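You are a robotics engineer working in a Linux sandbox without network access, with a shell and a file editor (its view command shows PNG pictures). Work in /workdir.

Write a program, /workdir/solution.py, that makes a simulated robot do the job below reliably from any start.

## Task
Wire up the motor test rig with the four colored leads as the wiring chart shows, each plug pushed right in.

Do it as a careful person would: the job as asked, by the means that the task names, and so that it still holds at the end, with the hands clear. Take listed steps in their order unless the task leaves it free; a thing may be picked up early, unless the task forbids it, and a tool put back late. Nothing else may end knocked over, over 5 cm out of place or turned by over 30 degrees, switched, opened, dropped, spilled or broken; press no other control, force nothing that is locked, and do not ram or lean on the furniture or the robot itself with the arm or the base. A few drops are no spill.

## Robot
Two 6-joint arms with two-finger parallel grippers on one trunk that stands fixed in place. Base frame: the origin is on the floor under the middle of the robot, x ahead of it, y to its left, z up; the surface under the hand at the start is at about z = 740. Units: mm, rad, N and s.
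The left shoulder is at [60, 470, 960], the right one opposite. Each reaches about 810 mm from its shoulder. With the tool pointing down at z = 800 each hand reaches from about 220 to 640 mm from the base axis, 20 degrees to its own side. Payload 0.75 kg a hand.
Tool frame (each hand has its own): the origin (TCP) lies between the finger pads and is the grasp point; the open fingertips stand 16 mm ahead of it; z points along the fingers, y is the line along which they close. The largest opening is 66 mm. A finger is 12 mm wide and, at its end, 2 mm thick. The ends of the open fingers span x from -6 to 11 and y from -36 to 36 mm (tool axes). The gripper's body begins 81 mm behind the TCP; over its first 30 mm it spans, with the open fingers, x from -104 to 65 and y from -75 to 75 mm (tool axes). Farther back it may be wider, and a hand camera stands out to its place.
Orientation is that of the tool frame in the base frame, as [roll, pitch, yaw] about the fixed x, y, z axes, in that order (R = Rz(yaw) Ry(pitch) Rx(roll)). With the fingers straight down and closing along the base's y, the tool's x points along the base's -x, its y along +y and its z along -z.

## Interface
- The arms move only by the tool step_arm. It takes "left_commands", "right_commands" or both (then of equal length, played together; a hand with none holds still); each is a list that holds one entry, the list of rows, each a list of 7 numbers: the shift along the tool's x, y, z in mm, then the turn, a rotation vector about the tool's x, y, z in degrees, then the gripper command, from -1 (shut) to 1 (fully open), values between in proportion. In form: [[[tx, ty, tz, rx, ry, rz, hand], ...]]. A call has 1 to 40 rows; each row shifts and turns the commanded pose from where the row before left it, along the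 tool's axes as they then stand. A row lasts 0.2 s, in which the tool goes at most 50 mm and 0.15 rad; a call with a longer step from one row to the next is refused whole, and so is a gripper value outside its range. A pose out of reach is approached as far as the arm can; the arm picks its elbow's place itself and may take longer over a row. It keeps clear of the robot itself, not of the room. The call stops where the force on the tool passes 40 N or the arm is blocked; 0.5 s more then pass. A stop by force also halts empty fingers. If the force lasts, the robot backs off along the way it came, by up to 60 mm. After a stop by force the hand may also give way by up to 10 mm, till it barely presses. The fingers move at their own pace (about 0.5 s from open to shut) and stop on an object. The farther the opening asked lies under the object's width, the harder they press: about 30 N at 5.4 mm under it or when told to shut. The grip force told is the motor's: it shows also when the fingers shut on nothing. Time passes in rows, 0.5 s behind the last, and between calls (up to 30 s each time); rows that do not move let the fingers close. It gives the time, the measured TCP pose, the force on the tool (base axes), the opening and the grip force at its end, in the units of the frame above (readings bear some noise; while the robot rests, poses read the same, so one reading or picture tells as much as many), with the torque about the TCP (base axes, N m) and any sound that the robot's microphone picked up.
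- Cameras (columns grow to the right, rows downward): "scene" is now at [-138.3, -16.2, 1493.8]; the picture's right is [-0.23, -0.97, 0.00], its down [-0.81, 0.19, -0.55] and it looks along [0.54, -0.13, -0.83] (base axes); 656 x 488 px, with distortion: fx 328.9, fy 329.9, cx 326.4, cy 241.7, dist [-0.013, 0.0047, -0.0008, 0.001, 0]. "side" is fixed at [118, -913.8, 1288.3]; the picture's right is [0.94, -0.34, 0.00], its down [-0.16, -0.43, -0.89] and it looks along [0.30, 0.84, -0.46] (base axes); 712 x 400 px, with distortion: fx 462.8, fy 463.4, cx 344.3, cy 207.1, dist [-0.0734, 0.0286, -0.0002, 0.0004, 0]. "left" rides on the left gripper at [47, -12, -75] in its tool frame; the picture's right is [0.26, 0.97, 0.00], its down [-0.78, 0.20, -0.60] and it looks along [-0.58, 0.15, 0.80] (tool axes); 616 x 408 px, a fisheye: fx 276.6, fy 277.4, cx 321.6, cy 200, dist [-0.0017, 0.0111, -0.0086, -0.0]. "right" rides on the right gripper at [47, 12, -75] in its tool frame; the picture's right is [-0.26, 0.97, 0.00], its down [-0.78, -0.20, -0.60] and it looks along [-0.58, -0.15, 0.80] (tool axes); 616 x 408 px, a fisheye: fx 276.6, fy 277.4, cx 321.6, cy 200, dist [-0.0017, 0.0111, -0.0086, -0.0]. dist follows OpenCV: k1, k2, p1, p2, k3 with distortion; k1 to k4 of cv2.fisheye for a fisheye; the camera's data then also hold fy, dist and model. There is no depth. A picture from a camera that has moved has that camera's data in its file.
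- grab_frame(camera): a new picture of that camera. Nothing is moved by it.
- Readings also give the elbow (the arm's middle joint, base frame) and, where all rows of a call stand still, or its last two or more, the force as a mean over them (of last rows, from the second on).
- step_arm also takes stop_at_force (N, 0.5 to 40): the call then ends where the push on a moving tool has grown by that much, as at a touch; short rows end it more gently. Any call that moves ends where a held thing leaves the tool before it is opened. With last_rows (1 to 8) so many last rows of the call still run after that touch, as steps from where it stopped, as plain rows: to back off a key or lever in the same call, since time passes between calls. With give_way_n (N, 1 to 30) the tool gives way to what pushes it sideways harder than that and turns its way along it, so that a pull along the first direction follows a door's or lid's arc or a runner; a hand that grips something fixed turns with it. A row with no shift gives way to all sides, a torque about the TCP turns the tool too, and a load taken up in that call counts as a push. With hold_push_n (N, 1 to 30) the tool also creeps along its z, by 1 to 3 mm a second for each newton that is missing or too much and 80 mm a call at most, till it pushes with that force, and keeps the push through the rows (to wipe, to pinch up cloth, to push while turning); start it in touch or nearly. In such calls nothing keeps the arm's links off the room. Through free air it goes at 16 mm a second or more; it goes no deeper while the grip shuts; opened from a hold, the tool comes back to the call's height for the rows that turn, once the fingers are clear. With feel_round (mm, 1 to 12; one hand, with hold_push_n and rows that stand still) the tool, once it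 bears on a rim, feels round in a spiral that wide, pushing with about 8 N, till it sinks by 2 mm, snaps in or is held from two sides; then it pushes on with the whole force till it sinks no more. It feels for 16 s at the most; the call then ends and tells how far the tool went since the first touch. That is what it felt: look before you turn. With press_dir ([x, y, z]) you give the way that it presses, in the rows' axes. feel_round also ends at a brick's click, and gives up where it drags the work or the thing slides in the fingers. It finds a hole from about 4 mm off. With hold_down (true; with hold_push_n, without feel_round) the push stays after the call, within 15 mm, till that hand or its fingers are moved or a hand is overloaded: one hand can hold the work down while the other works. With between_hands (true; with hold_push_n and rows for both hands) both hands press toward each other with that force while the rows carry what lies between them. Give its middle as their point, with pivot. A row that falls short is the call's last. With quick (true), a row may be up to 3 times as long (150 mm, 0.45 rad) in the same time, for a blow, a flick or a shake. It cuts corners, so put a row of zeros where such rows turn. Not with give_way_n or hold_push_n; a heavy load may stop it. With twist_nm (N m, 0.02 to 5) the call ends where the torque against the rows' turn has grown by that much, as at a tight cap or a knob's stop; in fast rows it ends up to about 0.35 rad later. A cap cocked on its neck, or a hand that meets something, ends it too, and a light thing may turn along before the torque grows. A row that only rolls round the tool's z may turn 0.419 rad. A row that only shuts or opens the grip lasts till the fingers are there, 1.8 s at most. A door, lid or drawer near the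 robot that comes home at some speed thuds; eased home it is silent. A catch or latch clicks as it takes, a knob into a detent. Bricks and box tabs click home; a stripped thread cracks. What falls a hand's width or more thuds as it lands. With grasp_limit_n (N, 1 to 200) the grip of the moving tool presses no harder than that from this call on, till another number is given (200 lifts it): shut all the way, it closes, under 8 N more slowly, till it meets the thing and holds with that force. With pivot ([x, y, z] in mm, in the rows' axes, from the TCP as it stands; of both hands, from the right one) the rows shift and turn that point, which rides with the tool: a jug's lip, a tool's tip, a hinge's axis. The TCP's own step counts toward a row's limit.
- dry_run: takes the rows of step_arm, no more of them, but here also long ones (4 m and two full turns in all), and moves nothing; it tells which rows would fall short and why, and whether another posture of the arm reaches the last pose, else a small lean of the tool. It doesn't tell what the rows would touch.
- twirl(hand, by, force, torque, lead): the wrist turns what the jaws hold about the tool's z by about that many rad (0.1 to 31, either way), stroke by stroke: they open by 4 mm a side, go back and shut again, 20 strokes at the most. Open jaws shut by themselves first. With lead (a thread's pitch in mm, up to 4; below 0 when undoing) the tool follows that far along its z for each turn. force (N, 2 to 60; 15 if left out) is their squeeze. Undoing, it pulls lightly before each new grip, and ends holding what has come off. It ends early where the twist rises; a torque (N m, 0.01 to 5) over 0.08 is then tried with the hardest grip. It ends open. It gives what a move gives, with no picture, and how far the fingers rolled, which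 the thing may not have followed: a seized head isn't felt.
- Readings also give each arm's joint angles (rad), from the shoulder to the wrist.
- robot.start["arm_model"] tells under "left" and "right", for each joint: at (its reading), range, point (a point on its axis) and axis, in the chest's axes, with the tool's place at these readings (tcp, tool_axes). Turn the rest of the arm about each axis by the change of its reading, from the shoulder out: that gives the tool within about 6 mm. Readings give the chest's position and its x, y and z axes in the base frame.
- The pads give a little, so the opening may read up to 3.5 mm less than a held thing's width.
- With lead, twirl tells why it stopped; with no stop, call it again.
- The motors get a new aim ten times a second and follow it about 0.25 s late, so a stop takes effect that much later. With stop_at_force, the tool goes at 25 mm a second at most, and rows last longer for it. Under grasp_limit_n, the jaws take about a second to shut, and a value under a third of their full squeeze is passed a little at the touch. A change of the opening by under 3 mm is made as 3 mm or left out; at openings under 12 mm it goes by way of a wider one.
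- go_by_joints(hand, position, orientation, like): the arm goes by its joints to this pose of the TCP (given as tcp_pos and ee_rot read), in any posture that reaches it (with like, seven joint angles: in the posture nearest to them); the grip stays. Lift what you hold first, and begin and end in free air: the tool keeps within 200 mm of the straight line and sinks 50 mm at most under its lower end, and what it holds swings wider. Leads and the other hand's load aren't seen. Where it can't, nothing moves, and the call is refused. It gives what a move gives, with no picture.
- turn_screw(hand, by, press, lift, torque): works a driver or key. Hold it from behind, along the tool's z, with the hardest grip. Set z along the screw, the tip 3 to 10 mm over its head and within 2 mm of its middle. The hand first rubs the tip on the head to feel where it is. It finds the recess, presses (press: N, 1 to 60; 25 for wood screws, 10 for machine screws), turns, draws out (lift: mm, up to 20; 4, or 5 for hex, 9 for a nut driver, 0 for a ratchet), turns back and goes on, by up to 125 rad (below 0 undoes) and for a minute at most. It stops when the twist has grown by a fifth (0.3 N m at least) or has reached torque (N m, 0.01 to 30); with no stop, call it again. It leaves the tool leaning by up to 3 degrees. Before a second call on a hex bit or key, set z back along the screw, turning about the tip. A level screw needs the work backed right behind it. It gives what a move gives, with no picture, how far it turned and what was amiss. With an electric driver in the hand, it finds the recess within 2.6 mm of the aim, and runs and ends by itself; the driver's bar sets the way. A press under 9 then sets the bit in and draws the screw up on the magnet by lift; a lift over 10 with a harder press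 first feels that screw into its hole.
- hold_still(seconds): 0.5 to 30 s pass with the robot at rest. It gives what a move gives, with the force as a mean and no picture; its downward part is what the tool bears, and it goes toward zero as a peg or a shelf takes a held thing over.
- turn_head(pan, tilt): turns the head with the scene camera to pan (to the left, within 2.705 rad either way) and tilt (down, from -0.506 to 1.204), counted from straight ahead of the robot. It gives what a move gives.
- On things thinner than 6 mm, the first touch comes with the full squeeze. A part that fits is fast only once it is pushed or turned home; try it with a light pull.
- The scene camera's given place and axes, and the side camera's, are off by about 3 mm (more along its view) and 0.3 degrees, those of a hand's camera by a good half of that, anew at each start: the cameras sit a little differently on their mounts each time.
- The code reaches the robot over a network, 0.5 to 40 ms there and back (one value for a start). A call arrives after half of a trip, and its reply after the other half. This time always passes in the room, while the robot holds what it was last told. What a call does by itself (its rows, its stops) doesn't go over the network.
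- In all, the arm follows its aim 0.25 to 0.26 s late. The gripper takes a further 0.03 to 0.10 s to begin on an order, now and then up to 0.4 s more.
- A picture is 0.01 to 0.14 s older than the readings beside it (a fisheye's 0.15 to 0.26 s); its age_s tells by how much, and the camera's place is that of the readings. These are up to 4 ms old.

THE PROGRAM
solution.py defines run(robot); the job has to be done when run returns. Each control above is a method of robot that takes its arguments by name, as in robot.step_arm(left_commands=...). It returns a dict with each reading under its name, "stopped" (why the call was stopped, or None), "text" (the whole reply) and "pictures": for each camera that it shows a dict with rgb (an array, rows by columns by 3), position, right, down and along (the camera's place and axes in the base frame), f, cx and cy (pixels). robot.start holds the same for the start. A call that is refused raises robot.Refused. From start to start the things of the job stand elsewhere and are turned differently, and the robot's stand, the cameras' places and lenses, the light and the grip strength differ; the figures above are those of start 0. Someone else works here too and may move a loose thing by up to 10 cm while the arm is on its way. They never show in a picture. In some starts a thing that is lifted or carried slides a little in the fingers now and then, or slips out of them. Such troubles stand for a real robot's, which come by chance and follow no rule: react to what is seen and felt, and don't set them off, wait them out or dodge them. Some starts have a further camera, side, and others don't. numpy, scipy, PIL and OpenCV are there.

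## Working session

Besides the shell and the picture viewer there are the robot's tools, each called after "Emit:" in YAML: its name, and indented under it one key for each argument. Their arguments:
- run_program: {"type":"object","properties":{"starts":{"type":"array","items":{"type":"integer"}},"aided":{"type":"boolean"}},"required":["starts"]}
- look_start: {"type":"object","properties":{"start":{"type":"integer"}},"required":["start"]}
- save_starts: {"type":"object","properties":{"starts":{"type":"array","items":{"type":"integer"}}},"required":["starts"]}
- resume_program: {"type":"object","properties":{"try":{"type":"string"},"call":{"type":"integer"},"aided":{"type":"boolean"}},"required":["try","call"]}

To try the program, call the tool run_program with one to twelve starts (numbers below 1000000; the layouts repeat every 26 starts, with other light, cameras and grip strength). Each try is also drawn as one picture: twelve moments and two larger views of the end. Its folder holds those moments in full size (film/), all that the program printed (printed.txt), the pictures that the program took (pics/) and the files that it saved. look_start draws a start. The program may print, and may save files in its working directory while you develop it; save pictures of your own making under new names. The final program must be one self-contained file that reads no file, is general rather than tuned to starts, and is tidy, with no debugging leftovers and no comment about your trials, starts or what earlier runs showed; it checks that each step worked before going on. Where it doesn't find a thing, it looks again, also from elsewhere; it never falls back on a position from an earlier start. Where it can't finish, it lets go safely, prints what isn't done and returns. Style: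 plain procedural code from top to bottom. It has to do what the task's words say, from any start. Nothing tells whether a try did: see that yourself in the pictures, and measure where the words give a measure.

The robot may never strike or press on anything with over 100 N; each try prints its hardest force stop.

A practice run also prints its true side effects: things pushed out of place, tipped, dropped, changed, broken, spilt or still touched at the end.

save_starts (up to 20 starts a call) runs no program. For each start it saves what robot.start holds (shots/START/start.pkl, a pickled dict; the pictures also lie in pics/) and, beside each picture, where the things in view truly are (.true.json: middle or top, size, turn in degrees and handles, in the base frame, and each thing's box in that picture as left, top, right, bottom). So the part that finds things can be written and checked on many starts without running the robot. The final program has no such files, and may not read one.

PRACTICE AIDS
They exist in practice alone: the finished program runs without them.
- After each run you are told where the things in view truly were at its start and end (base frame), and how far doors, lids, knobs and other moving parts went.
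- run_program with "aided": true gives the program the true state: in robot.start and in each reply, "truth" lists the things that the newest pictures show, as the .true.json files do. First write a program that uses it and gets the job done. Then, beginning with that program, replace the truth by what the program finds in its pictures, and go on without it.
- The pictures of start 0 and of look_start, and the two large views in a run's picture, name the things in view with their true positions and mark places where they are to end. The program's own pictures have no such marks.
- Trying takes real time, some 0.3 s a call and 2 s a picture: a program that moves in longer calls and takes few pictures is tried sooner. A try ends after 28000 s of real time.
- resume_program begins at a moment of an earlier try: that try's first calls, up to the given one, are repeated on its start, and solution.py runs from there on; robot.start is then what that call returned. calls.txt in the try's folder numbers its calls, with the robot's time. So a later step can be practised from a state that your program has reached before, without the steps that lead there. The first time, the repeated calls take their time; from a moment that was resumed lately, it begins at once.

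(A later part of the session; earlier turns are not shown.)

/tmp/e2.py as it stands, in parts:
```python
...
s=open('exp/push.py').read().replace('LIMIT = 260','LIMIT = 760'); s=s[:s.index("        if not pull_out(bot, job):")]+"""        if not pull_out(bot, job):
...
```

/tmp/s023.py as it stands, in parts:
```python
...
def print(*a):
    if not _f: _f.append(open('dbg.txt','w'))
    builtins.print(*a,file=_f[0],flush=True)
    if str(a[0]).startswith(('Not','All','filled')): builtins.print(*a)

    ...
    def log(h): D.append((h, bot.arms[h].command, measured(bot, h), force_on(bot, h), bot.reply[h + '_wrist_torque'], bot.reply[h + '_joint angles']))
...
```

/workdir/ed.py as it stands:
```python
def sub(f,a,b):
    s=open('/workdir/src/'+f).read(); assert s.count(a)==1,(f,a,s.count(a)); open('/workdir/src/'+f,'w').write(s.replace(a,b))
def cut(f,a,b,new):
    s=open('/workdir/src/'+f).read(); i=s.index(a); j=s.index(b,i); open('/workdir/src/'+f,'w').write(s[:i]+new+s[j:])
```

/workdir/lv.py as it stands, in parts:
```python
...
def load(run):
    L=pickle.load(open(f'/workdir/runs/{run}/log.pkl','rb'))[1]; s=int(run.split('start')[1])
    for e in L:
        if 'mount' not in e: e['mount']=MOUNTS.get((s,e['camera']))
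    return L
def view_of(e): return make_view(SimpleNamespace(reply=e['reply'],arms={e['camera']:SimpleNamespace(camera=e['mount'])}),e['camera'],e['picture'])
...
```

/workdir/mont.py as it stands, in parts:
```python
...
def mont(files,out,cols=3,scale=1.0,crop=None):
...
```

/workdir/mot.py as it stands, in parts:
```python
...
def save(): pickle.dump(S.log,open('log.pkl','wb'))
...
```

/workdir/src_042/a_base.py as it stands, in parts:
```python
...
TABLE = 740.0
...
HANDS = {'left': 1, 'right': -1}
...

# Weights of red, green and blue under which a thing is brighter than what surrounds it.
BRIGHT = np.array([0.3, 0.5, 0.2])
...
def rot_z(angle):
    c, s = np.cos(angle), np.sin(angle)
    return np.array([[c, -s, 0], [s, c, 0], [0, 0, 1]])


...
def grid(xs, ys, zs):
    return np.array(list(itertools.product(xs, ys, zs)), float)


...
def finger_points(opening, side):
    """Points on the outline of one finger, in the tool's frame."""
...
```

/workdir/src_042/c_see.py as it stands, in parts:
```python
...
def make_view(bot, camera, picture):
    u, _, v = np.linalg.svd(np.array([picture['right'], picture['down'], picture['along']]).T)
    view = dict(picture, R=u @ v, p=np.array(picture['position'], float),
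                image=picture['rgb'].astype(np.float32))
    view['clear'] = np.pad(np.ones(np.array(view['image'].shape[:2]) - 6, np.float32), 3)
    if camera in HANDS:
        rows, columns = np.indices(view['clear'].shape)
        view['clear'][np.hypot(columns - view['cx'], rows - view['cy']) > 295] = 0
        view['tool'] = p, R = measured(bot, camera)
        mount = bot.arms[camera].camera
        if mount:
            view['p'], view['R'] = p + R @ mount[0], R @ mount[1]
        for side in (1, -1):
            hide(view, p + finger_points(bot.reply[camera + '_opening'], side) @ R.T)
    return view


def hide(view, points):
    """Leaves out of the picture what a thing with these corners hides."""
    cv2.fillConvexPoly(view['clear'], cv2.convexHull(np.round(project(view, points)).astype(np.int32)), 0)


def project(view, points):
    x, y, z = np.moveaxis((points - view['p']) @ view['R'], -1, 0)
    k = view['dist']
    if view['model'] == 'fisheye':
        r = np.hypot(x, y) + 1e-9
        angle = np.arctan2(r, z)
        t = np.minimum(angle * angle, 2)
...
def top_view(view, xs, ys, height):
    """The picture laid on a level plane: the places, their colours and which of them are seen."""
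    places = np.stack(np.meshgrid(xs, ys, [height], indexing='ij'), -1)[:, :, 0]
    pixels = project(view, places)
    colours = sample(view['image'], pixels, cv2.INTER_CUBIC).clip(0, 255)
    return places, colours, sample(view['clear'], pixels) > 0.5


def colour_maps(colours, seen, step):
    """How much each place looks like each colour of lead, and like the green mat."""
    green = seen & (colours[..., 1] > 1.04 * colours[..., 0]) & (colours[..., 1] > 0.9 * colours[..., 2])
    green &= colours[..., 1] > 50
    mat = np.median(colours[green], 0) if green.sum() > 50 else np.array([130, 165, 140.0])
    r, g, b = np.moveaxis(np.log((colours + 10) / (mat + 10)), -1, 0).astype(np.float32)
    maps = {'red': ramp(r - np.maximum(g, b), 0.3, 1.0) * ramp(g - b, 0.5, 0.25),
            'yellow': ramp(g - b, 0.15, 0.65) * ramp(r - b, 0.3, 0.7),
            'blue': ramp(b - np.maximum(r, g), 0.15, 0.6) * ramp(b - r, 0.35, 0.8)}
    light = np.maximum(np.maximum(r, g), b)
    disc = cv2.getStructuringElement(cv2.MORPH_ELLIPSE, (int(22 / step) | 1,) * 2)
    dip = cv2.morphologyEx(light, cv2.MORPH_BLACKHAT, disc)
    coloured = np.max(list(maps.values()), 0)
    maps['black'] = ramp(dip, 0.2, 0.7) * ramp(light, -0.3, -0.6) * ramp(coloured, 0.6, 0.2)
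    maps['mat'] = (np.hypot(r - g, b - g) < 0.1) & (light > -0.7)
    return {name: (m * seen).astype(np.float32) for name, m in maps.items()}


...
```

```bash
cd /workdir; cat src/b_arm.py; cat lv.py
```

```text
# ---------------------------------------------------------------- the arms

def make_arm(start, hand):
    model = start['arm_model'][hand]
    points = np.array(model['point'] + [model['tcp']]) @ np.array(start['chest axes'])
    shoulder, elbow, wrist, tcp = points[[1, 3, 5, 7]] + start['chest position']
    return SimpleNamespace(
        shoulder=shoulder, links=np.linalg.norm([elbow - shoulder, wrist - elbow, tcp - wrist], axis=1),
        lead=JOINT_LEAD.copy(), command=None, camera=None, grip=1.0, parked=False)


def joints_for(arm, p, R):
    """Waist, shoulder, elbow, forearm roll, wrist pitch and wrist roll for a pose of the tool."""
    upper, fore, tool = arm.links
    w = p - tool * R[:, 2] - arm.shoulder
    waist = np.arctan2(w[1], w[0])
    elbow = np.arccos(np.clip((w @ w - upper ** 2 - fore ** 2) / (2 * upper * fore), -1, 1))
    shoulder = (np.arctan2(np.hypot(w[0], w[1]), w[2])
                - np.arctan2(fore * np.sin(elbow), upper + fore * np.cos(elbow)))
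    M = (rot_z(waist) @ rot_y(shoulder + elbow)).T @ R
    return np.array([waist, shoulder, elbow, np.arctan2(M[1, 2], M[0, 2]),
                     np.arccos(np.clip(M[2, 2], -1, 1)), np.arctan2(M[2, 1], -M[2, 0])])


def pose_for(arm, q):
    upper = rot_z(q[0]) @ rot_y(q[1])
    fore = upper @ rot_y(q[2])
    tool = fore @ rot_z(q[3]) @ rot_y(q[4]) @ rot_z(q[5])
    return arm.shoulder + arm.links @ np.array([upper[:, 2], fore[:, 2], tool[:, 2]]), tool


def leads_at(arm, q):
    """The joints' leads in a posture: the shoulder's sag and friction grow as the arm reaches out."""
    out = arm.links[:2] @ np.sin([q[1], q[1] + q[2]])
    return arm.lead - np.outer([87e-6 * out, 17e-6 * out], np.eye(6)[1])


def spring_for(arm, q, force):
    """By how much the joints' commands have to be wound up for a force at the tool."""
    levers = np.array([pose_for(arm, q + d)[0] - pose_for(arm, q)[0] for d in 1e-5 * np.eye(6)]) * 100
    return levers @ force / JOINT_STIFFNESS


def pressing(arm, p, R, force):
    """The command with which the tool, held at this pose, presses with about this force."""
    q = joints_for(arm, p, R)
    leads, spring = leads_at(arm, q), spring_for(arm, q, force)
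    return pose_for(arm, q + spring + np.clip(np.mean(leads, 0) + spring, *leads))


def leeway(arm, p, R):
    """How far a pose is from the arm's limits, its singular postures and the trunk; below 0 it won't do."""
    q = joints_for(arm, p, R)
    reach = np.linalg.norm(p - arm.links[2] * R[:, 2] - arm.shoulder)
    off_trunk = ((p + HAND_CORNERS @ R.T)[:, ::2] - TRUNK).max(1).min()
    return min((arm.links[0] + arm.links[1] - 14 - reach) / 100, (reach - 190) / 100, off_trunk / 100,
               1.35 - q[1], q[4] - 0.2, 2.0 - q[4], max(1.6 - abs(q[3]), -0.01), 2.1 - abs(q[3]), 2.9 - abs(q[5]))


def clearance(rig, p, R, points=HAND_POINTS):
    """Distance from the hand to the things of the rig and to the chart behind it."""
    blocks = blocks_of(rig) + [('controller', (210, -250, 0), (400, 250, 400))]
    placed = points @ R.T + p
    local = {name: (placed - at) @ axes for name, (at, axes) in rig.boxes.items()}
    least = np.inf
    for name, low, high in blocks:
        out = np.maximum(low - local[name], local[name] - high)
        inside = np.minimum(out.max(1), 0)
        least = min(least, (np.linalg.norm(np.maximum(out, 0), axis=1) + inside).min())
    return least


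def body_of(arm, p, R):
    """Points on the hand, the wrist and the forearm for a pose of the tool."""
    q = joints_for(arm, p, R)
    fore = rot_z(q[0]) @ rot_y(q[1] + q[2])
    forearm = grid([-25, 25], [-25, 25], np.linspace(0, -arm.links[1], 8)) @ fore.T - arm.links[2] * R[:, 2]
    return p + np.vstack([np.vstack([HAND_POINTS, WRIST_POINTS]) @ R.T, forearm])


def measured(bot, hand):
    return (np.array(bot.reply[hand + '_tcp_pos'], float),
            Rotation.from_euler('xyz', bot.reply[hand + '_ee_rot']).as_matrix())


def force_on(bot, hand):
    return np.array(bot.reply.get(hand + '_mean force', bot.reply[hand + '_contact_force']))


def holds_plug(bot, hand):
    return bot.arms[hand].grip < -0.9 and bot.reply[hand + '_opening'] > HELD - 3


def note(bot, reply):
    bot.reply = reply
    bot.snaps += 'snap' in reply['text']
    bot.pops += 'pop' in reply['text']


def send(bot, hand, poses, still=0, step=35.0, **options):
    """Commands the tool through the poses, then rests; False if the robot stopped on the way."""
    arm = bot.arms[hand]
    arm.parked = False
    track = [arm.command]
    for p, R in poses:
        p0, R0 = track[-1]
        turn = rotvec(R0.T @ R)
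        n = int(np.ceil(max(np.linalg.norm(p - p0) / step, np.linalg.norm(turn) / 0.13, 0.5)))
        track += [(p0 + (p - p0) * i / n, R0 @ rot(turn * i / n)) for i in range(1, n + 1)]
    track += [track[-1]] * still
    for first in range(0, len(track) - 1, 40):
        part = track[first:first + 41]
        rows = [np.r_[(p - p0) @ R0, np.degrees(rotvec(R0.T @ R)), arm.grip].tolist()
                for (p0, R0), (p, R) in zip(part, part[1:])]
        note(bot, bot.robot.step_arm(**{hand + '_commands': [rows]}, **options))
        arm.command = part[-1]
        extra = [l for l in bot.reply['text'].split('\n') if not l.startswith(('left', 'right', 'chest', 'head ', 't:', 'stops so'))]  #D
        if extra: print('   !', hand, round(bot.reply['t']), [e[:200] for e in extra])  #D
        if bot.reply['stopped']:
            arm.command = measured(bot, hand)
            return False
    return True


def set_fingers(bot, hand, opening):
    bot.arms[hand].grip = opening / 33 - 1
    return send(bot, hand, [], still=4)


def nudge(bot, hand, p, R, free=True, still=0):
    """A short, exact move: each joint's command leads by what its friction takes, as learnt in free air."""
    arm = bot.arms[hand]
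    now, goal = joints_for(arm, *measured(bot, hand)), joints_for(arm, p, R)
    way, (low, high) = wrap(goal - now), leads_at(arm, goal)
    resting = np.clip(wrap(joints_for(arm, *arm.command) - now), 0.85 * low + 0.15 * high, 0.15 * low + 0.85 * high)
    lead = np.where(way > 0.001, high, np.where(way < -0.001, low, resting))
    done = send(bot, hand, [pose_for(arm, goal + lead)], still, step=20)
    if done and free:
        short = wrap(goal - joints_for(arm, *measured(bot, hand)))
        usual = np.clip(short, -0.015, 0.015)
        change = arm.lead - JOINT_LEAD + usual * (np.abs(way) > 0.001) * np.where([way < 0, way > 0], 0.75, 0.5)
        bias = np.clip(np.mean(change, 0), -0.016, 0.016)
        spread = np.clip((change[1] - change[0]) / 2, -LEAD_SPREAD, LEAD_SPREAD)
        arm.lead = JOINT_LEAD + bias + np.outer([-1, 1], spread)
        # What friction can't explain is a command that the robot has cut short at the end of its reach.
        arm.command = pose_for(arm, goal + lead - (short - usual) - (np.mean(change, 0) - bias))
    NUDGES.append((hand, free, way, wrap(goal - joints_for(arm, *measured(bot, hand))), measured(bot, hand)[0] - p, arm.lead - JOINT_LEAD))  #D
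    return done


def settle(bot, hand, p, R, within=1.5, tries=3):
    for _ in range(tries):
        if not nudge(bot, hand, p, R):
            return False
        miss = measured(bot, hand)[0] - p
        if np.linalg.norm(miss / within) < 1:
            break
    return np.linalg.norm(miss) < 12


def touch_down(bot, hand, p, R, doubt):
    """Lowers the fingertips till they touch, which is expected near p and at most doubt above it."""
    if not (settle(bot, hand, p + (doubt + 4) * UP, R, 2) and nudge(bot, hand, p + doubt * UP, R, still=2)):
        return False
    bearing = min(force_on(bot, hand)[2], 5)
    for height in np.arange(doubt - 2.5, -24, -2.5):
        if not nudge(bot, hand, p + height * UP, R, free=False, still=2):
            return False
        if measured(bot, hand)[0][2] > p[2] + height + 1.2 and force_on(bot, hand)[2] > bearing + 3:
            break
    print('   down', measured(bot, hand)[0] - p, height, force_on(bot, hand), round(bearing, 1))  #D
    return True


def press_through(bot, hand, poses, force):
    """Leads the tool through close-set poses while it presses with a force."""
    arm = bot.arms[hand]
    track = np.array([joints_for(arm, *pose) for pose in poses])
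    low, high = leads_at(arm, track[0])
    leads = (high + low) / 2 + (high - low) / 2 * np.tanh(np.diff(track, axis=0) / 0.0006)
    aims = track + np.vstack([leads[:1], leads]) + spring_for(arm, track[0], force)
    return send(bot, hand, [pose_for(arm, aim) for aim in aims], step=45)


def path_through(stations):
    """Close-set poses through stations given as x, y, z, heading, tilt and roll."""
    poses = []
    for a, b in zip(stations, stations[1:]):
        n = int(np.ceil(max(np.linalg.norm((b - a)[:3]) / 32, np.linalg.norm((b - a)[3:]) / 0.11) - 0.01))
        poses += [(s[:3], tool_axes(*s[3:])) for s in np.linspace(a, b, n + 1)[1:]]
    return poses


def travel(bot, rig, hand, p, R):
    """Goes to a pose in free air by the lowest way that keeps off the boxes and the arm's limits."""
    arm = bot.arms[hand]
    points = HAND_AND_PLUG_POINTS if holds_plug(bot, hand) else HAND_POINTS
    other = cKDTree(body_of(bot.arms[OTHER[hand]], *measured(bot, OTHER[hand])))

    def station(p, R):
        angles, waist = tool_angles(R), joints_for(arm, p, R)[0]
        return np.r_[p, waist + wrap(angles[0] - waist), angles[1:]]

    def margin(p, R):
        apart = other.query(body_of(arm, p, R))[0].min()
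        return min(leeway(arm, p, R) + 0.05, (clearance(rig, p, R, points) - 18) / 100, (apart - 50) / 100)

    begin, end = station(*arm.command), station(p, R)
    enough = min(0, margin(*arm.command), margin(p, R)) - 0.01
    best = None
    for height, tilt in itertools.product((85, 130, 185, 240), (None, 0.15, 0.0, 0.4)):
        over = np.array([begin, end])
        over[:, 2] = np.maximum(over[:, 2], TABLE + height)
        middle = [] if tilt is None else [np.r_[np.mean(over, 0)[:4], tilt, 0]]
        poses = path_through([begin, over[0], *middle, over[1], end]) or [(p, R)]
        worst = min(margin(*pose) for pose in poses)
        if best is None or worst > best[0]:
            best = worst, poses
        if worst >= enough:
            break
    if best[0] < enough or height > 130 or tilt is not None: print('   path', hand, round(best[0], 2), round(enough, 2), height, tilt)  #D
    return send(bot, hand, best[1])


def park(bot, rig, hand):
    """Takes the hand out of the head camera's view and out of the other hand's way."""
    arm = bot.arms[hand]
    if arm.parked:
        return
    pose = np.array([290, 430 * HANDS[hand], 1000.0]), tool_axes(0, 0.1)
    if rig.boxes:
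        arm.parked = travel(bot, rig, hand, *pose)
    else:
        arm.parked = send(bot, hand, [pose], step=45)

"log viewer: python lv.py RUN idx,idx.. [zoom]  (re-runs the vision of each logged look and draws it)"
import sys,glob,builtins
exec(''.join(open('/workdir/src/'+f).read() for f in('a_base.py','b_arm.py','c_see.py','d_job.py')))
from mont import mont
MOUNTS=pickle.load(open('/workdir/mounts.pkl','rb'))
def load(run):
    L=pickle.load(open(f'/workdir/runs/{run}/log.pkl','rb'))[1]; s=int(run.split('start')[1])
    for e in L:
        if 'mount' not in e: e['mount']=MOUNTS.get((s,e['camera']))
    return L
def view_of(e): return make_view(SimpleNamespace(reply=e['reply'],arms={e['camera']:SimpleNamespace(camera=e['mount'])}),e['camera'],e['picture'])
def redo(e):
    v=view_of(e); t=e['tag']; o=None
    if t[0] in('hover','near'): o=plug_on_table(v,t[1],t[2],50 if t[0]=='hover' else 20)
    if t[0]=='held': o=plug_in_hand(v,t[1],t[2])
    if t[0]=='box': o=box_from_hand(v,t[1][0],*t[2],[])
    if t[0] in('socket','home'): h=plug_in_hand(v,t[1],t[5]); tcp,T=v['tool']; o=h,socket_from_hand(v,t[2],t[3],t[4],(tcp+T@h[0][0],T@h[0][1]),t[6] if len(t)>6 else 6)
    if t[0]=='again': o=socket_from_hand(v,t[2],t[3],t[4],t[5],8)
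    if t[0]=='check':
        p,Q,s=box_from_hand(v,t[2][0],*t[3],[t[2]]); o=gap_at_socket(v,t[1],p+Q@socket_offset(t[2]),Q)
    return v,o
def draw(v,k,crop=None,dots=True):
    g=min(2.2,190/np.percentile(v['image'],85)); im=cv2.resize(np.clip(v['image']*g,0,255).astype(np.uint8),None,fx=k,fy=k,interpolation=cv2.INTER_CUBIC)
    if dots:
      for c in cv2.findContours((v['clear']>.5).astype(np.uint8),cv2.RETR_LIST,cv2.CHAIN_APPROX_SIMPLE)[0]: cv2.polylines(im,[((c+.5)*k).astype(np.int32)],True,(0,200,255),1)
      for d in v.get('dbg',[]):
        for u,w,r in zip(d['u'],d['w0'],d['r']): cv2.circle(im,(int(round((u[0]+.5)*k-.5)),int(round((u[1]+.5)*k-.5))),1 if k>=2 else 0,(0,255,0) if w>.3 and abs(r)<1 else (255,0,255),-1)
    if crop: im=im[int(crop[1]*k):int(crop[3]*k),int(crop[0]*k):int(crop[2]*k)]
    return np.ascontiguousarray(im)
if __name__=='__main__':
    L=load(sys.argv[1])
    if len(sys.argv)==2: print(' '.join(f"{i}:{e['tag'][0]}" for i,e in enumerate(L))); sys.exit()
    mode=sys.argv[3] if len(sys.argv)>3 else 'f'; ims=[]
    for i in eval('list(np.r_['+sys.argv[2]+'])'):
        e=L[i]; v,o=redo(e); x=305 if e['camera']=='left' else 325
        if mode[0]=='f': im=draw(v,1,None,mode[-1]!='n')
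        elif mode[0]=='s': im=draw(v,2,(130,190,530,400),mode[-1]!='n')
        elif mode[0]=='m': im=draw(v,2,(200,20,440,260),mode[-1]!='n')
        else: im=draw(v,3,(x-50,70,x+50,240),mode[-1]!='n')
        sh=' %.2f %.2f'%(o[0][1],o[1][2]) if e['tag'][0] in('socket','home') else ' %.2f'%o[-1] if e['tag'][0] in('held','box','check') else ''
        cv2.putText(im,f"{i} {e['tag'][0]}"+sh,(3,14),0,.5,(255,255,0),1); ims.append(im)
    mont(ims,'/workdir/v/a.png',min(len(ims),dict(f=3,m=4,z=6,s=2)[mode[0]]))
```

```bash
cd /workdir; cat > wb.py <<'E'
from lv import *
import os,json
np.set_printoptions(precision=2,suppress=True,linewidth=200)
SS=sorted(int(s) for s in os.listdir('shots') if s.isdigit())
def start(S):
    st=pickle.load(open(f'shots/{S}/start.pkl','rb'))
    bot=SimpleNamespace(reply=st,arms={h:SimpleNamespace(camera=None) for h in HANDS})
    return st,bot
def truth_of(S,cam='scene'):
    return json.load(open(glob.glob(f'shots/{S}/pics/*_{cam}.true.json')[0]))
if __name__=='__main__':
    st,bot=start(56); print(st.keys()); T=truth_of(56); print(type(T)); print(json.dumps(T)[:1500])
E
python wb.py; ls shots/56 shots/56/pics
```

```text
dict_keys(['stopped', 'text', 't', 'left_tcp_pos', 'left_ee_rot', 'left_contact_force', 'left_wrist_torque', 'left_opening', 'left_gripper_force', 'left_joint angles', 'left_elbow', 'right_tcp_pos', 'right_ee_rot', 'right_contact_force', 'right_wrist_torque', 'right_opening', 'right_gripper_force', 'right_joint angles', 'right_elbow', 'chest position', 'chest axes', 'head pan, tilt', 'pictures', 'arm_model'])
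<class 'dict'>
{"time_s": 0.0, "things": [{"name": "red lead", "centre": [292.0, 38.0, 743.0], "corners": [[234.0, 20.0, 742.0], [357.0, -23.0, 745.0], [379.0, 64.0, 745.0], [247.0, 75.0, 742.0]], "top_z": 746.0, "box": [244, 254, 276, 298]}, {"name": "red plug", "centre": [408.0, 57.0, 745.0], "size": [11.0, 11.0, 60.0], "yaw": -104.0, "tilt": 90, "foot_top_z": [740.0, 751.0], "box": [244, 241, 249, 256]}, {"name": "red plug", "centre": [387.0, -30.0, 745.0], "size": [11.0, 11.0, 60.0], "yaw": -104.0, "tilt": 90, "foot_top_z": [740.0, 751.0], "box": [273, 238, 276, 254]}, {"name": "black lead", "centre": [300.0, -411.0, 743.0], "corners": [[247.0, -394.0, 742.0], [272.0, -462.0, 742.0], [390.0, -417.0, 745.0], [350.0, -336.0, 745.0]], "top_z": 746.0, "box": [366, 215, 411, 250]}, {"name": "black plug", "centre": [377.0, -323.0, 745.0], "size": [11.0, 11.0, 60.0], "yaw": -64.0, "tilt": 90, "foot_top_z": [740.0, 751.0], "box": [352, 219, 366, 230]}, {"name": "black plug", "centre": [417.0, -403.0, 745.0], "size": [11.0, 11.0, 60.0], "yaw": -64.0, "tilt": 90, "foot_top_z": [740.0, 751.0], "box": [369, 205, 382, 215]}, {"name": "yellow lead", "centre": [247.0, 101.0, 744.0], "corners": [[189.0, 109.0, 742.0], [212.0, 56.0, 745.0], [337.0, 97.0, 746.0], [297.0, 176.0, 745.0]], "top_z": 747.0, "box": [213, 270, 261, 310]}, {"name": "yellow plug", "centre": [323.0, 189.0, 745.0], "size": [11.0, 11.0, 60.0], "yaw": -63.0, "tilt": 90, "foot_top_z": [740.0, 751.0], "box": [202, 277, 213, 290]}, {"na
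shots/56:
pics
start.pkl

shots/56/pics:
000_left.json
000_left.png
000_left.true.json
000_right.json
000_right.png
000_right.true.json
000_scene.json
000_scene.png
000_scene.true.json
000_side.json
000_side.png
000_side.true.json
```

```bash
cd /workdir; cat > wb1.py <<'E'
from wb import *
rows=[]
for S in SS:
    st,bot=start(S); T=truth_of(S)['things']
    if S==56: print([ (t['name'],t['centre'],t.get('size')) for t in T if 'plug' not in t['name'] and 'lead' not in t['name']])
    C=[t for t in T if t['name']=='speed controller'][0]
    Q=rot_z(np.radians(C['yaw']+90)); foot=np.array([*C['centre'][:2],740.])-65*Q[:,0]
    pts=foot+grid(range(-200,-40,5),range(-200,200,5),[0])@Q.T
    out=[S]
    for cam in('scene','left','right'):
        v=make_view(bot,cam,st['pictures'][cam]); px=project(v,pts)
        h,w=v['clear'].shape
        ok=(px[:,0]>0)&(px[:,0]<w-1)&(px[:,1]>0)&(px[:,1]<h-1); px=px[ok].round().astype(int); px=px[v['clear'][px[:,1],px[:,0]]>0]
        c=np.median(v['image'][px[:,1],px[:,0]],0) if len(px)>100 else np.full(3,np.nan)
        out+=[c[1],c[0]/c[1],c[2]/c[1]]
    rows.append(out)
rows=np.array(rows); np.save('wb.npy',rows)
print(np.nanpercentile(rows[:,1:],[0,2,10,50,90,98,100],axis=0))
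for k in (2,5,8): print(k,rows[np.argsort(-np.nan_to_num(rows[:,k]))[:5]][:,[0,k-1,k,k+1]].tolist().__repr__()[:0],rows[np.argsort(-np.nan_to_num(rows[:,k]))[:5]][:,[0,k-1,k,k+1]], rows[np.argsort(np.nan_to_num(rows[:,k],nan=9))[:3]][:,[0,k-1,k,k+1]])
print(np.corrcoef(np.nan_to_num(rows[:,1:],nan=.85).T))
E
python wb1.py
```

```text
[('bench supply', [550.0, 105.0, 796.0], [130.0, 141.0, 112.0]), ('motor stand', [568.0, -289.0, 806.0], [130.0, 130.0, 132.0]), ('speed controller', [560.0, -88.0, 789.0], [200.0, 130.0, 98.0]), ('distance sensor', [418.0, 375.0, 763.0], [45.0, 14.0, 30.0])]Traceback (most recent call last):
  File "/workdir/wb1.py", line 6, in <module>
    C=[t for t in T if t['name']=='speed controller'][0]
      ~~~~~~~~~~~~~~~~~~~~~~~~~~~~~~~~~~~~~~~~~~~~~~~^^^
IndexError: list index out of range
```

```bash
cd /workdir; python - <<'E'
from ed import *
s=open('wb1.py').read().replace("    C=[t for t in T if t['name']=='speed controller'][0]\n","    T=sum([truth_of(S,c)['things'] for c in('scene','left','right')],[])\n    C=[t for t in T if t['name']=='speed controller']\n    if not C: print('none',S); continue\n    C=C[0]\n")
open('wb1.py','w').write(s)
E
python wb1.py
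```

```text
[('bench supply', [550.0, 105.0, 796.0], [130.0, 141.0, 112.0]), ('motor stand', [568.0, -289.0, 806.0], [130.0, 130.0, 132.0]), ('speed controller', [560.0, -88.0, 789.0], [200.0, 130.0, 98.0]), ('distance sensor', [418.0, 375.0, 763.0], [45.0, 14.0, 30.0])]
none 175
[[ 95.     0.74   0.67 126.     0.74   0.75 108.     0.76   0.74]
 [ 97.56   0.76   0.75 130.08   0.75   0.76 126.08   0.78   0.74]
 [113.     0.79   0.78 143.4    0.79   0.79 146.4    0.8    0.79]
 [136.     0.85   0.83 170.     0.84   0.84 177.     0.84   0.85]
 [170.4    0.9    0.9  200.     0.9    0.91 212.     0.92   0.93]
 [188.     0.94   0.93 235.72   0.93   0.96 222.     0.96   0.96]
 [194.     1.14   0.94 248.     0.95   0.97 234.     1.09   0.98]]
2  [[ 56.   158.     1.14   0.67]
 [116.   127.     0.98   0.8 ]
 [ 25.   136.     0.94   0.75]
 [152.   162.     0.93   0.77]
 [ 10.   111.     0.92   0.8 ]] [[145.   156.     0.74   0.88]
 [142.   158.     0.75   0.87]
 [169.   156.     0.76   0.9 ]]
5  [[ 12.   241.     0.95   0.91]
 [159.   200.     0.93   0.79]
 [119.   193.     0.93   0.91]
 [106.   248.     0.92   0.9 ]
 [107.   221.     0.92   0.9 ]] [[ 18.   133.     0.74   0.97]
 [ 21.   171.     0.74   0.95]
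 [130.   175.     0.75   0.89]]
8  [[114.   174.     1.09   0.75]
 [159.   188.     0.98   0.79]
 [118.   189.     0.96   0.79]
 [ 15.   194.     0.94   0.89]
 [178.   218.     0.94   0.94]] [[ 21.   194.     0.76   0.96]
 [  3.   175.     0.77   0.86]
 [169.   181.     0.78   0.9 ]]
[[ 1.   -0.11  0.04  0.71  0.34  0.37  0.65  0.33  0.39]
 [-0.11  1.   -0.67 -0.02  0.36 -0.36 -0.03  0.27 -0.32]
 [ 0.04 -0.67  1.   -0.11 -0.51  0.59 -0.05 -0.36  0.6 ]
 [ 0.71 -0.02 -0.11  1.    0.32  0.27  0.65  0.28  0.27]
 [ 0.34  0.36 -0.51  0.32  1.   -0.31  0.22  0.6  -0.28]
 [ 0.37 -0.36  0.59  0.27 -0.31  1.    0.28 -0.15  0.88]
 [ 0.65 -0.03 -0.05  0.65  0.22  0.28  1.    0.11  0.3 ]
 [ 0.33  0.27 -0.36  0.28  0.6  -0.15  0.11  1.   -0.32]
 [ 0.39 -0.32  0.6   0.27 -0.28  0.88  0.3  -0.32  1.  ]]
```

```bash
cd /workdir; cat > wb2.py <<'E'
from wb import *
ims=[]
for S,c in[(56,'scene'),(116,'scene'),(145,'scene'),(114,'right'),(159,'right'),(18,'left')]:
    st,bot=start(S); im=cv2.resize(st['pictures'][c]['rgb'],(600,420)); cv2.putText(im,f'{S} {c}',(3,14),0,.5,(255,255,0),1); ims.append(im)
mont(ims,'v/a.png',3)
# other image statistics: noise, sharpness, clipping
rows=[]
for S in SS:
    st,bot=start(S); o=[S]
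    for c in('scene','left','right'):
        im=st['pictures'][c]['rgb'].astype(np.float32); g=im[...,1]
        lap=cv2.Laplacian(g,cv2.CV_32F); s=np.hypot(cv2.Sobel(g,-1,1,0),cv2.Sobel(g,-1,0,1))/8
        o+=[np.median(np.abs(lap[100:300,150:450])),np.percentile(s[50:350,100:500],99.5)/np.median(g[100:300,150:450])*100,(im.max(-1)>=254).mean()*100]
    rows.append(o)
rows=np.array(rows); print(np.percentile(rows[:,1:],[0,2,10,50,90,98,100],axis=0))
for k in range(1,10): print(k,rows[np.argsort(rows[:,k])][[0,1,-2,-1]][:,[0,k]].ravel())
E
python wb2.py
```

```text
[[  3.    45.28   0.     2.    30.72   0.     2.    27.18   0.  ]
 [  3.    49.1    0.     2.    32.13   0.     2.    29.39   0.  ]
 [  3.    54.68   0.     2.    33.83   0.     2.    33.19   0.  ]
 [  5.    65.33   0.01   3.    42.91   0.02   3.    41.5    0.08]
 [  7.    76.06   0.26   6.    52.4    2.34   6.    50.66   4.71]
 [  8.    82.83   2.38   6.    57.19  13.43   6.    58.91  11.58]
 [  8.   113.37  12.69   6.    60.78  21.6    6.    68.16  23.92]]
1 [  6.   3. 132.   3. 164.   8. 144.   8.]
2 [160.    45.28 106.    46.86 138.    99.15 147.   113.37]
3 [  3.     0.     2.     0.    56.     6.75 131.    12.69]
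4 [ 13.   2.  23.   2. 173.   6. 178.   6.]
5 [151.    30.72 133.    30.92 162.    59.72 100.    60.78]
6 [  7.     0.    20.     0.   106.    20.45 152.    21.6 ]
7 [  0.   2.   2.   2. 170.   6. 169.   6.]
8 [106.    27.18 160.    27.82 130.    59.66 141.    68.16]
9 [  0.     0.     2.     0.   155.    14.1   14.    23.92]
```

View /workdir/v/a.png

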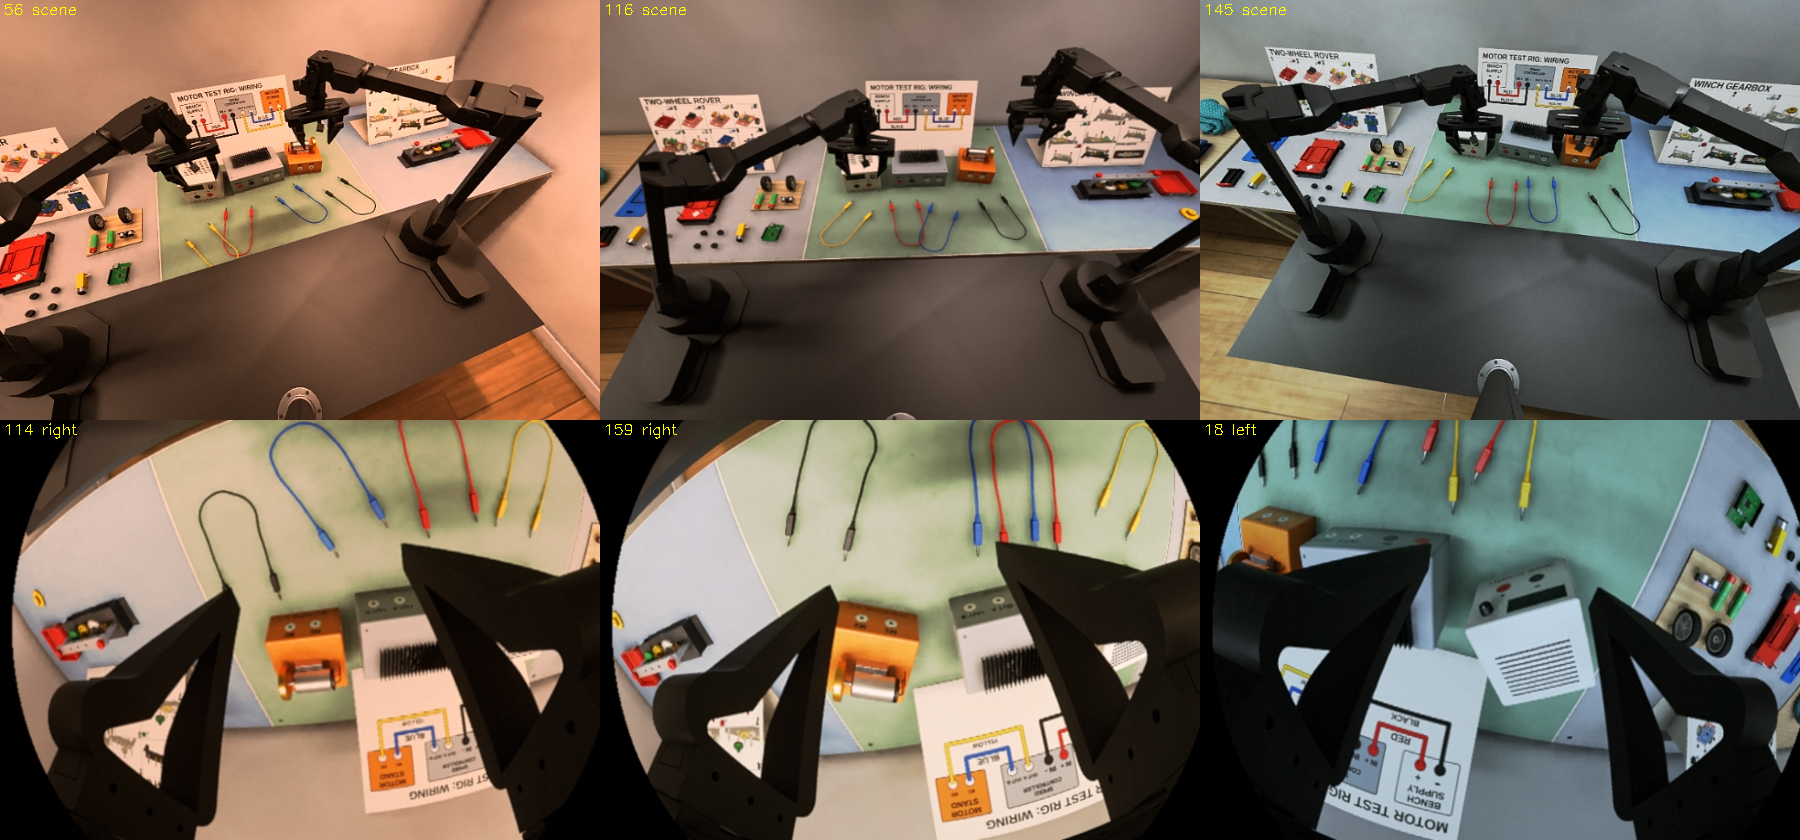

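```bash
cd /workdir; python - <<'E'
from ed import *
sub('src/a_base.py',"# Weights of red, green and blue under which","MAT = np.array([0.85, 1, 0.84])   # the mat's red, green and blue in white light\n# Weights of red, green and blue under which")
sub('src/c_see.py',"""            hide(view, p + finger_points(bot.reply[camera + '_opening'], side) @ R.T)
    return view
""","""            hide(view, p + finger_points(bot.reply[camera + '_opening'], side) @ R.T)
    # The mat tells the colour of the light, which is taken out of the picture.
    _, colours, seen = top_view(view, range(280, 500, 4), range(-350, 350, 4), TABLE)
    mat = colours[seen & is_green(colours)]
    if len(mat) > 100:
        view['image'] *= MAT / np.median(mat / mat[:, 1:2], 0)
    view['gain'] = MAT / np.median(mat / mat[:, 1:2], 0) if len(mat) > 100 else np.ones(3); view['nmat'] = len(mat)  #D
    return view


def is_green(colours):
    \"\"\"Which of the colours may be the mat's, in warm or cold light.\"\"\"
    r, g, b = np.moveaxis(np.log(colours + 1), -1, 0)
    return (g - 0.43 * r - 0.57 * b > 0.07) & (np.abs(r - b) < 0.7) & (colours[..., 1] > 50)
""")
sub('src/c_see.py',"""    green = seen & (colours[..., 1] > 1.04 * colours[..., 0]) & (colours[..., 1] > 0.9 * colours[..., 2])
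    green &= colours[..., 1] > 50
    mat = np.median(colours[green], 0) if green.sum() > 50 else np.array([130, 165, 140.0])
""","""    green = seen & is_green(colours)
    mat = np.median(colours[green], 0) if green.sum() > 50 else 165 * MAT
""")
sub('src/c_see.py',"""(np.hypot(r - g, b - g) < 0.1) & (light > -0.7)""","""green & (np.abs(r - b) < 0.45) & (np.abs(g - 0.43 * r - 0.57 * b) < 0.09) & (light > -0.7)""")
E
cat mp.py | head -30; cat > wb3.py <<'E'
from wb import *
from mp import rig_at
ims=[]
for S in eval(sys.argv[1]):
    st,bot=start(S); v=make_view(bot,'scene',st['pictures']['scene'])
    if S==56: v=view_of(load('042_start56')[0])
    places,colours,seen=top_view(v,np.arange(170,640,2.),np.arange(-600,600,2.),TABLE+5)
    m=colour_maps(colours,seen,2.0)
    a=colours[::-1,::-1].astype(np.uint8).copy(); b=np.zeros_like(a); b[...]=m['mat'][::-1,::-1,None]*60
    for c,col in dict(red=(255,0,0),blue=(0,80,255),yellow=(255,255,0),black=(255,255,255)).items(): b=np.maximum(b,m[c][::-1,::-1,None]*np.array(col)).astype(np.uint8)
    cv2.putText(a,f"{S} {v['gain']}",(3,14),0,.5,(255,255,0),1); ims.append(np.vstack([a,b]))
mont(ims,'v/a.png',3)
E
python wb3.py 56,116,145,114,159,25 2>&1 | tail -5
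```

```text
from lv import *
import lv
_p=print
W={'red':[SOCKETS[1],SOCKETS[2]],'black':[SOCKETS[0],SOCKETS[3]],'yellow':[SOCKETS[4],SOCKETS[7]],'blue':[SOCKETS[5],SOCKETS[6]]}
def rig_at(e):
    v=view_of(e); rig=SimpleNamespace(boxes={n:box_from_above(v,n,e['tag'][1].get(n))[:2] for n in BOXES},filled=list(e['tag'][2]),wiring=W,in_vain=[],mishaps=[],holds={},at_first={"controller":(np.zeros(3),)},seen={},relays=Counter(),tugs=Counter(),failures=Counter())
    rig.at_first=dict(rig.boxes); rig.map=map_table(v,rig); rig.view=v; return rig
def paint(rig):
    L=rig.map.cables; im=np.full(L['red'].shape+(3,),40.)
    for c,k in dict(red=(255,0,0),blue=(0,90,255),yellow=(255,230,0),black=(255,255,255)).items(): im+=L[c][...,None]*k
    im[rig.map.off_mat>0]+=(0,30,0)
    return np.ascontiguousarray(im.clip(0,255).astype(np.uint8)[::-1,::-1])
if __name__=='__main__':
    ims=[]
    for a in sys.argv[2:]:
        s,i=a.split('/'); rig=rig_at(load(f'{sys.argv[1]}_start{s}')[int(i)]); im=paint(rig); cv2.putText(im,a,(3,14),0,.5,(0,255,0),1); ims.append(im)
    mont(ims,'/workdir/v/a.png',3)
Traceback (most recent call last):
  File "/workdir/wb3.py", line 11, in <module>
    cv2.putText(a,f"{S} {v['gain']}",(3,14),0,.5,(255,255,0),1); ims.append(np.vstack([a,b]))
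                         ~^^^^^^^^
KeyError: 'gain'Traceback (most recent call last):
  File "<stdin>", line 2, in <module>
  File "/workdir/ed.py", line 2, in sub
    s=open('/workdir/src/'+f).read(); assert s.count(a)==1,(f,a,s.count(a)); open('/workdir/src/'+f,'w').write(s.replace(a,b))
      ~~~~^^^^^^^^^^^^^^^^^^^
FileNotFoundError: [Errno 2] No such file or directory: '/workdir/src/src/a_base.py'
```

View /workdir/v/a.png

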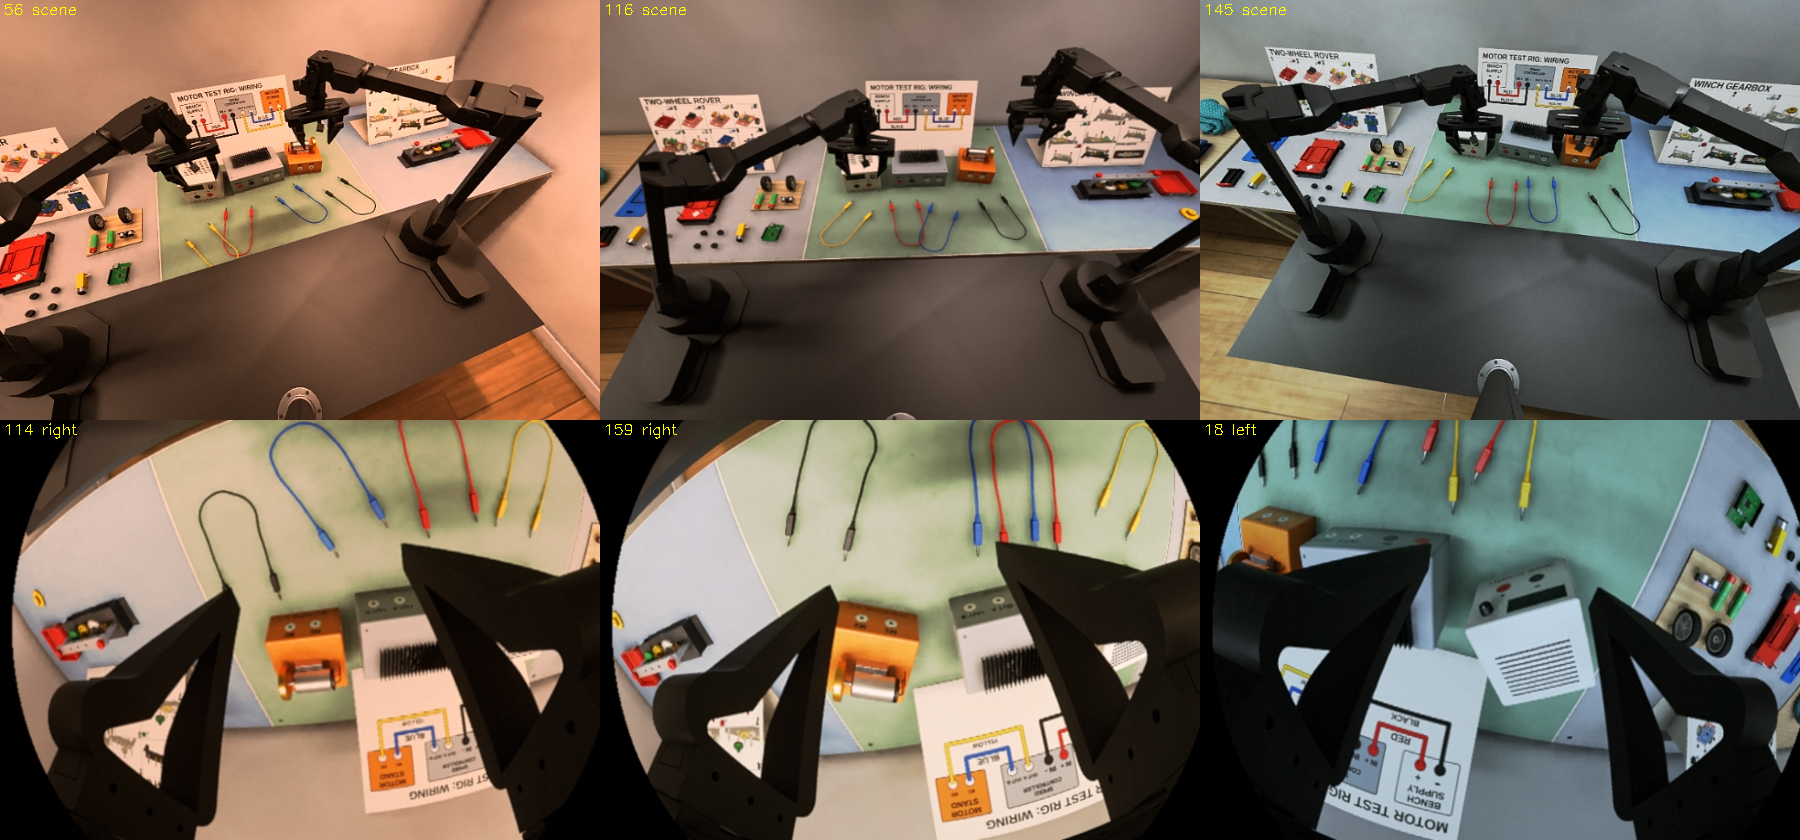

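```bash
cd /workdir; python - <<'E'
from ed import *
sub('a_base.py',"# Weights of red, green and blue under which","MAT = np.array([0.85, 1, 0.84])   # the mat's red, green and blue in white light\n# Weights of red, green and blue under which")
sub('c_see.py',"""            hide(view, p + finger_points(bot.reply[camera + '_opening'], side) @ R.T)
    return view
""","""            hide(view, p + finger_points(bot.reply[camera + '_opening'], side) @ R.T)
    # The mat tells the colour of the light, which is taken out of the picture.
    _, colours, seen = top_view(view, range(280, 500, 4), range(-350, 350, 4), TABLE)
    mat = colours[seen & is_green(colours)]
    if len(mat) > 100:
        view['image'] *= MAT / np.median(mat / mat[:, 1:2], 0)
    view['gain'] = MAT / np.median(mat / mat[:, 1:2], 0) if len(mat) > 100 else np.ones(3); view['nmat'] = len(mat)  #D
    return view


def is_green(colours):
    \"\"\"Which of the colours may be the mat's, in warm or cold light.\"\"\"
    r, g, b = np.moveaxis(np.log(colours + 1), -1, 0)
    return (g - 0.43 * r - 0.57 * b > 0.07) & (np.abs(r - b) < 0.7) & (colours[..., 1] > 50)
""")
sub('c_see.py',"""    green = seen & (colours[..., 1] > 1.04 * colours[..., 0]) & (colours[..., 1] > 0.9 * colours[..., 2])
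    green &= colours[..., 1] > 50
    mat = np.median(colours[green], 0) if green.sum() > 50 else np.array([130, 165, 140.0])
""","""    green = seen & is_green(colours)
    mat = np.median(colours[green], 0) if green.sum() > 50 else 165 * MAT
""")
sub('c_see.py',"""(np.hypot(r - g, b - g) < 0.1) & (light > -0.7)""","""green & (np.abs(r - b) < 0.45) & (np.abs(g - 0.43 * r - 0.57 * b) < 0.09) & (light > -0.7)""")
E
python wb3.py 56,116,145,114,159,25 2>&1 | tail -5
```

```text
(no output)
```

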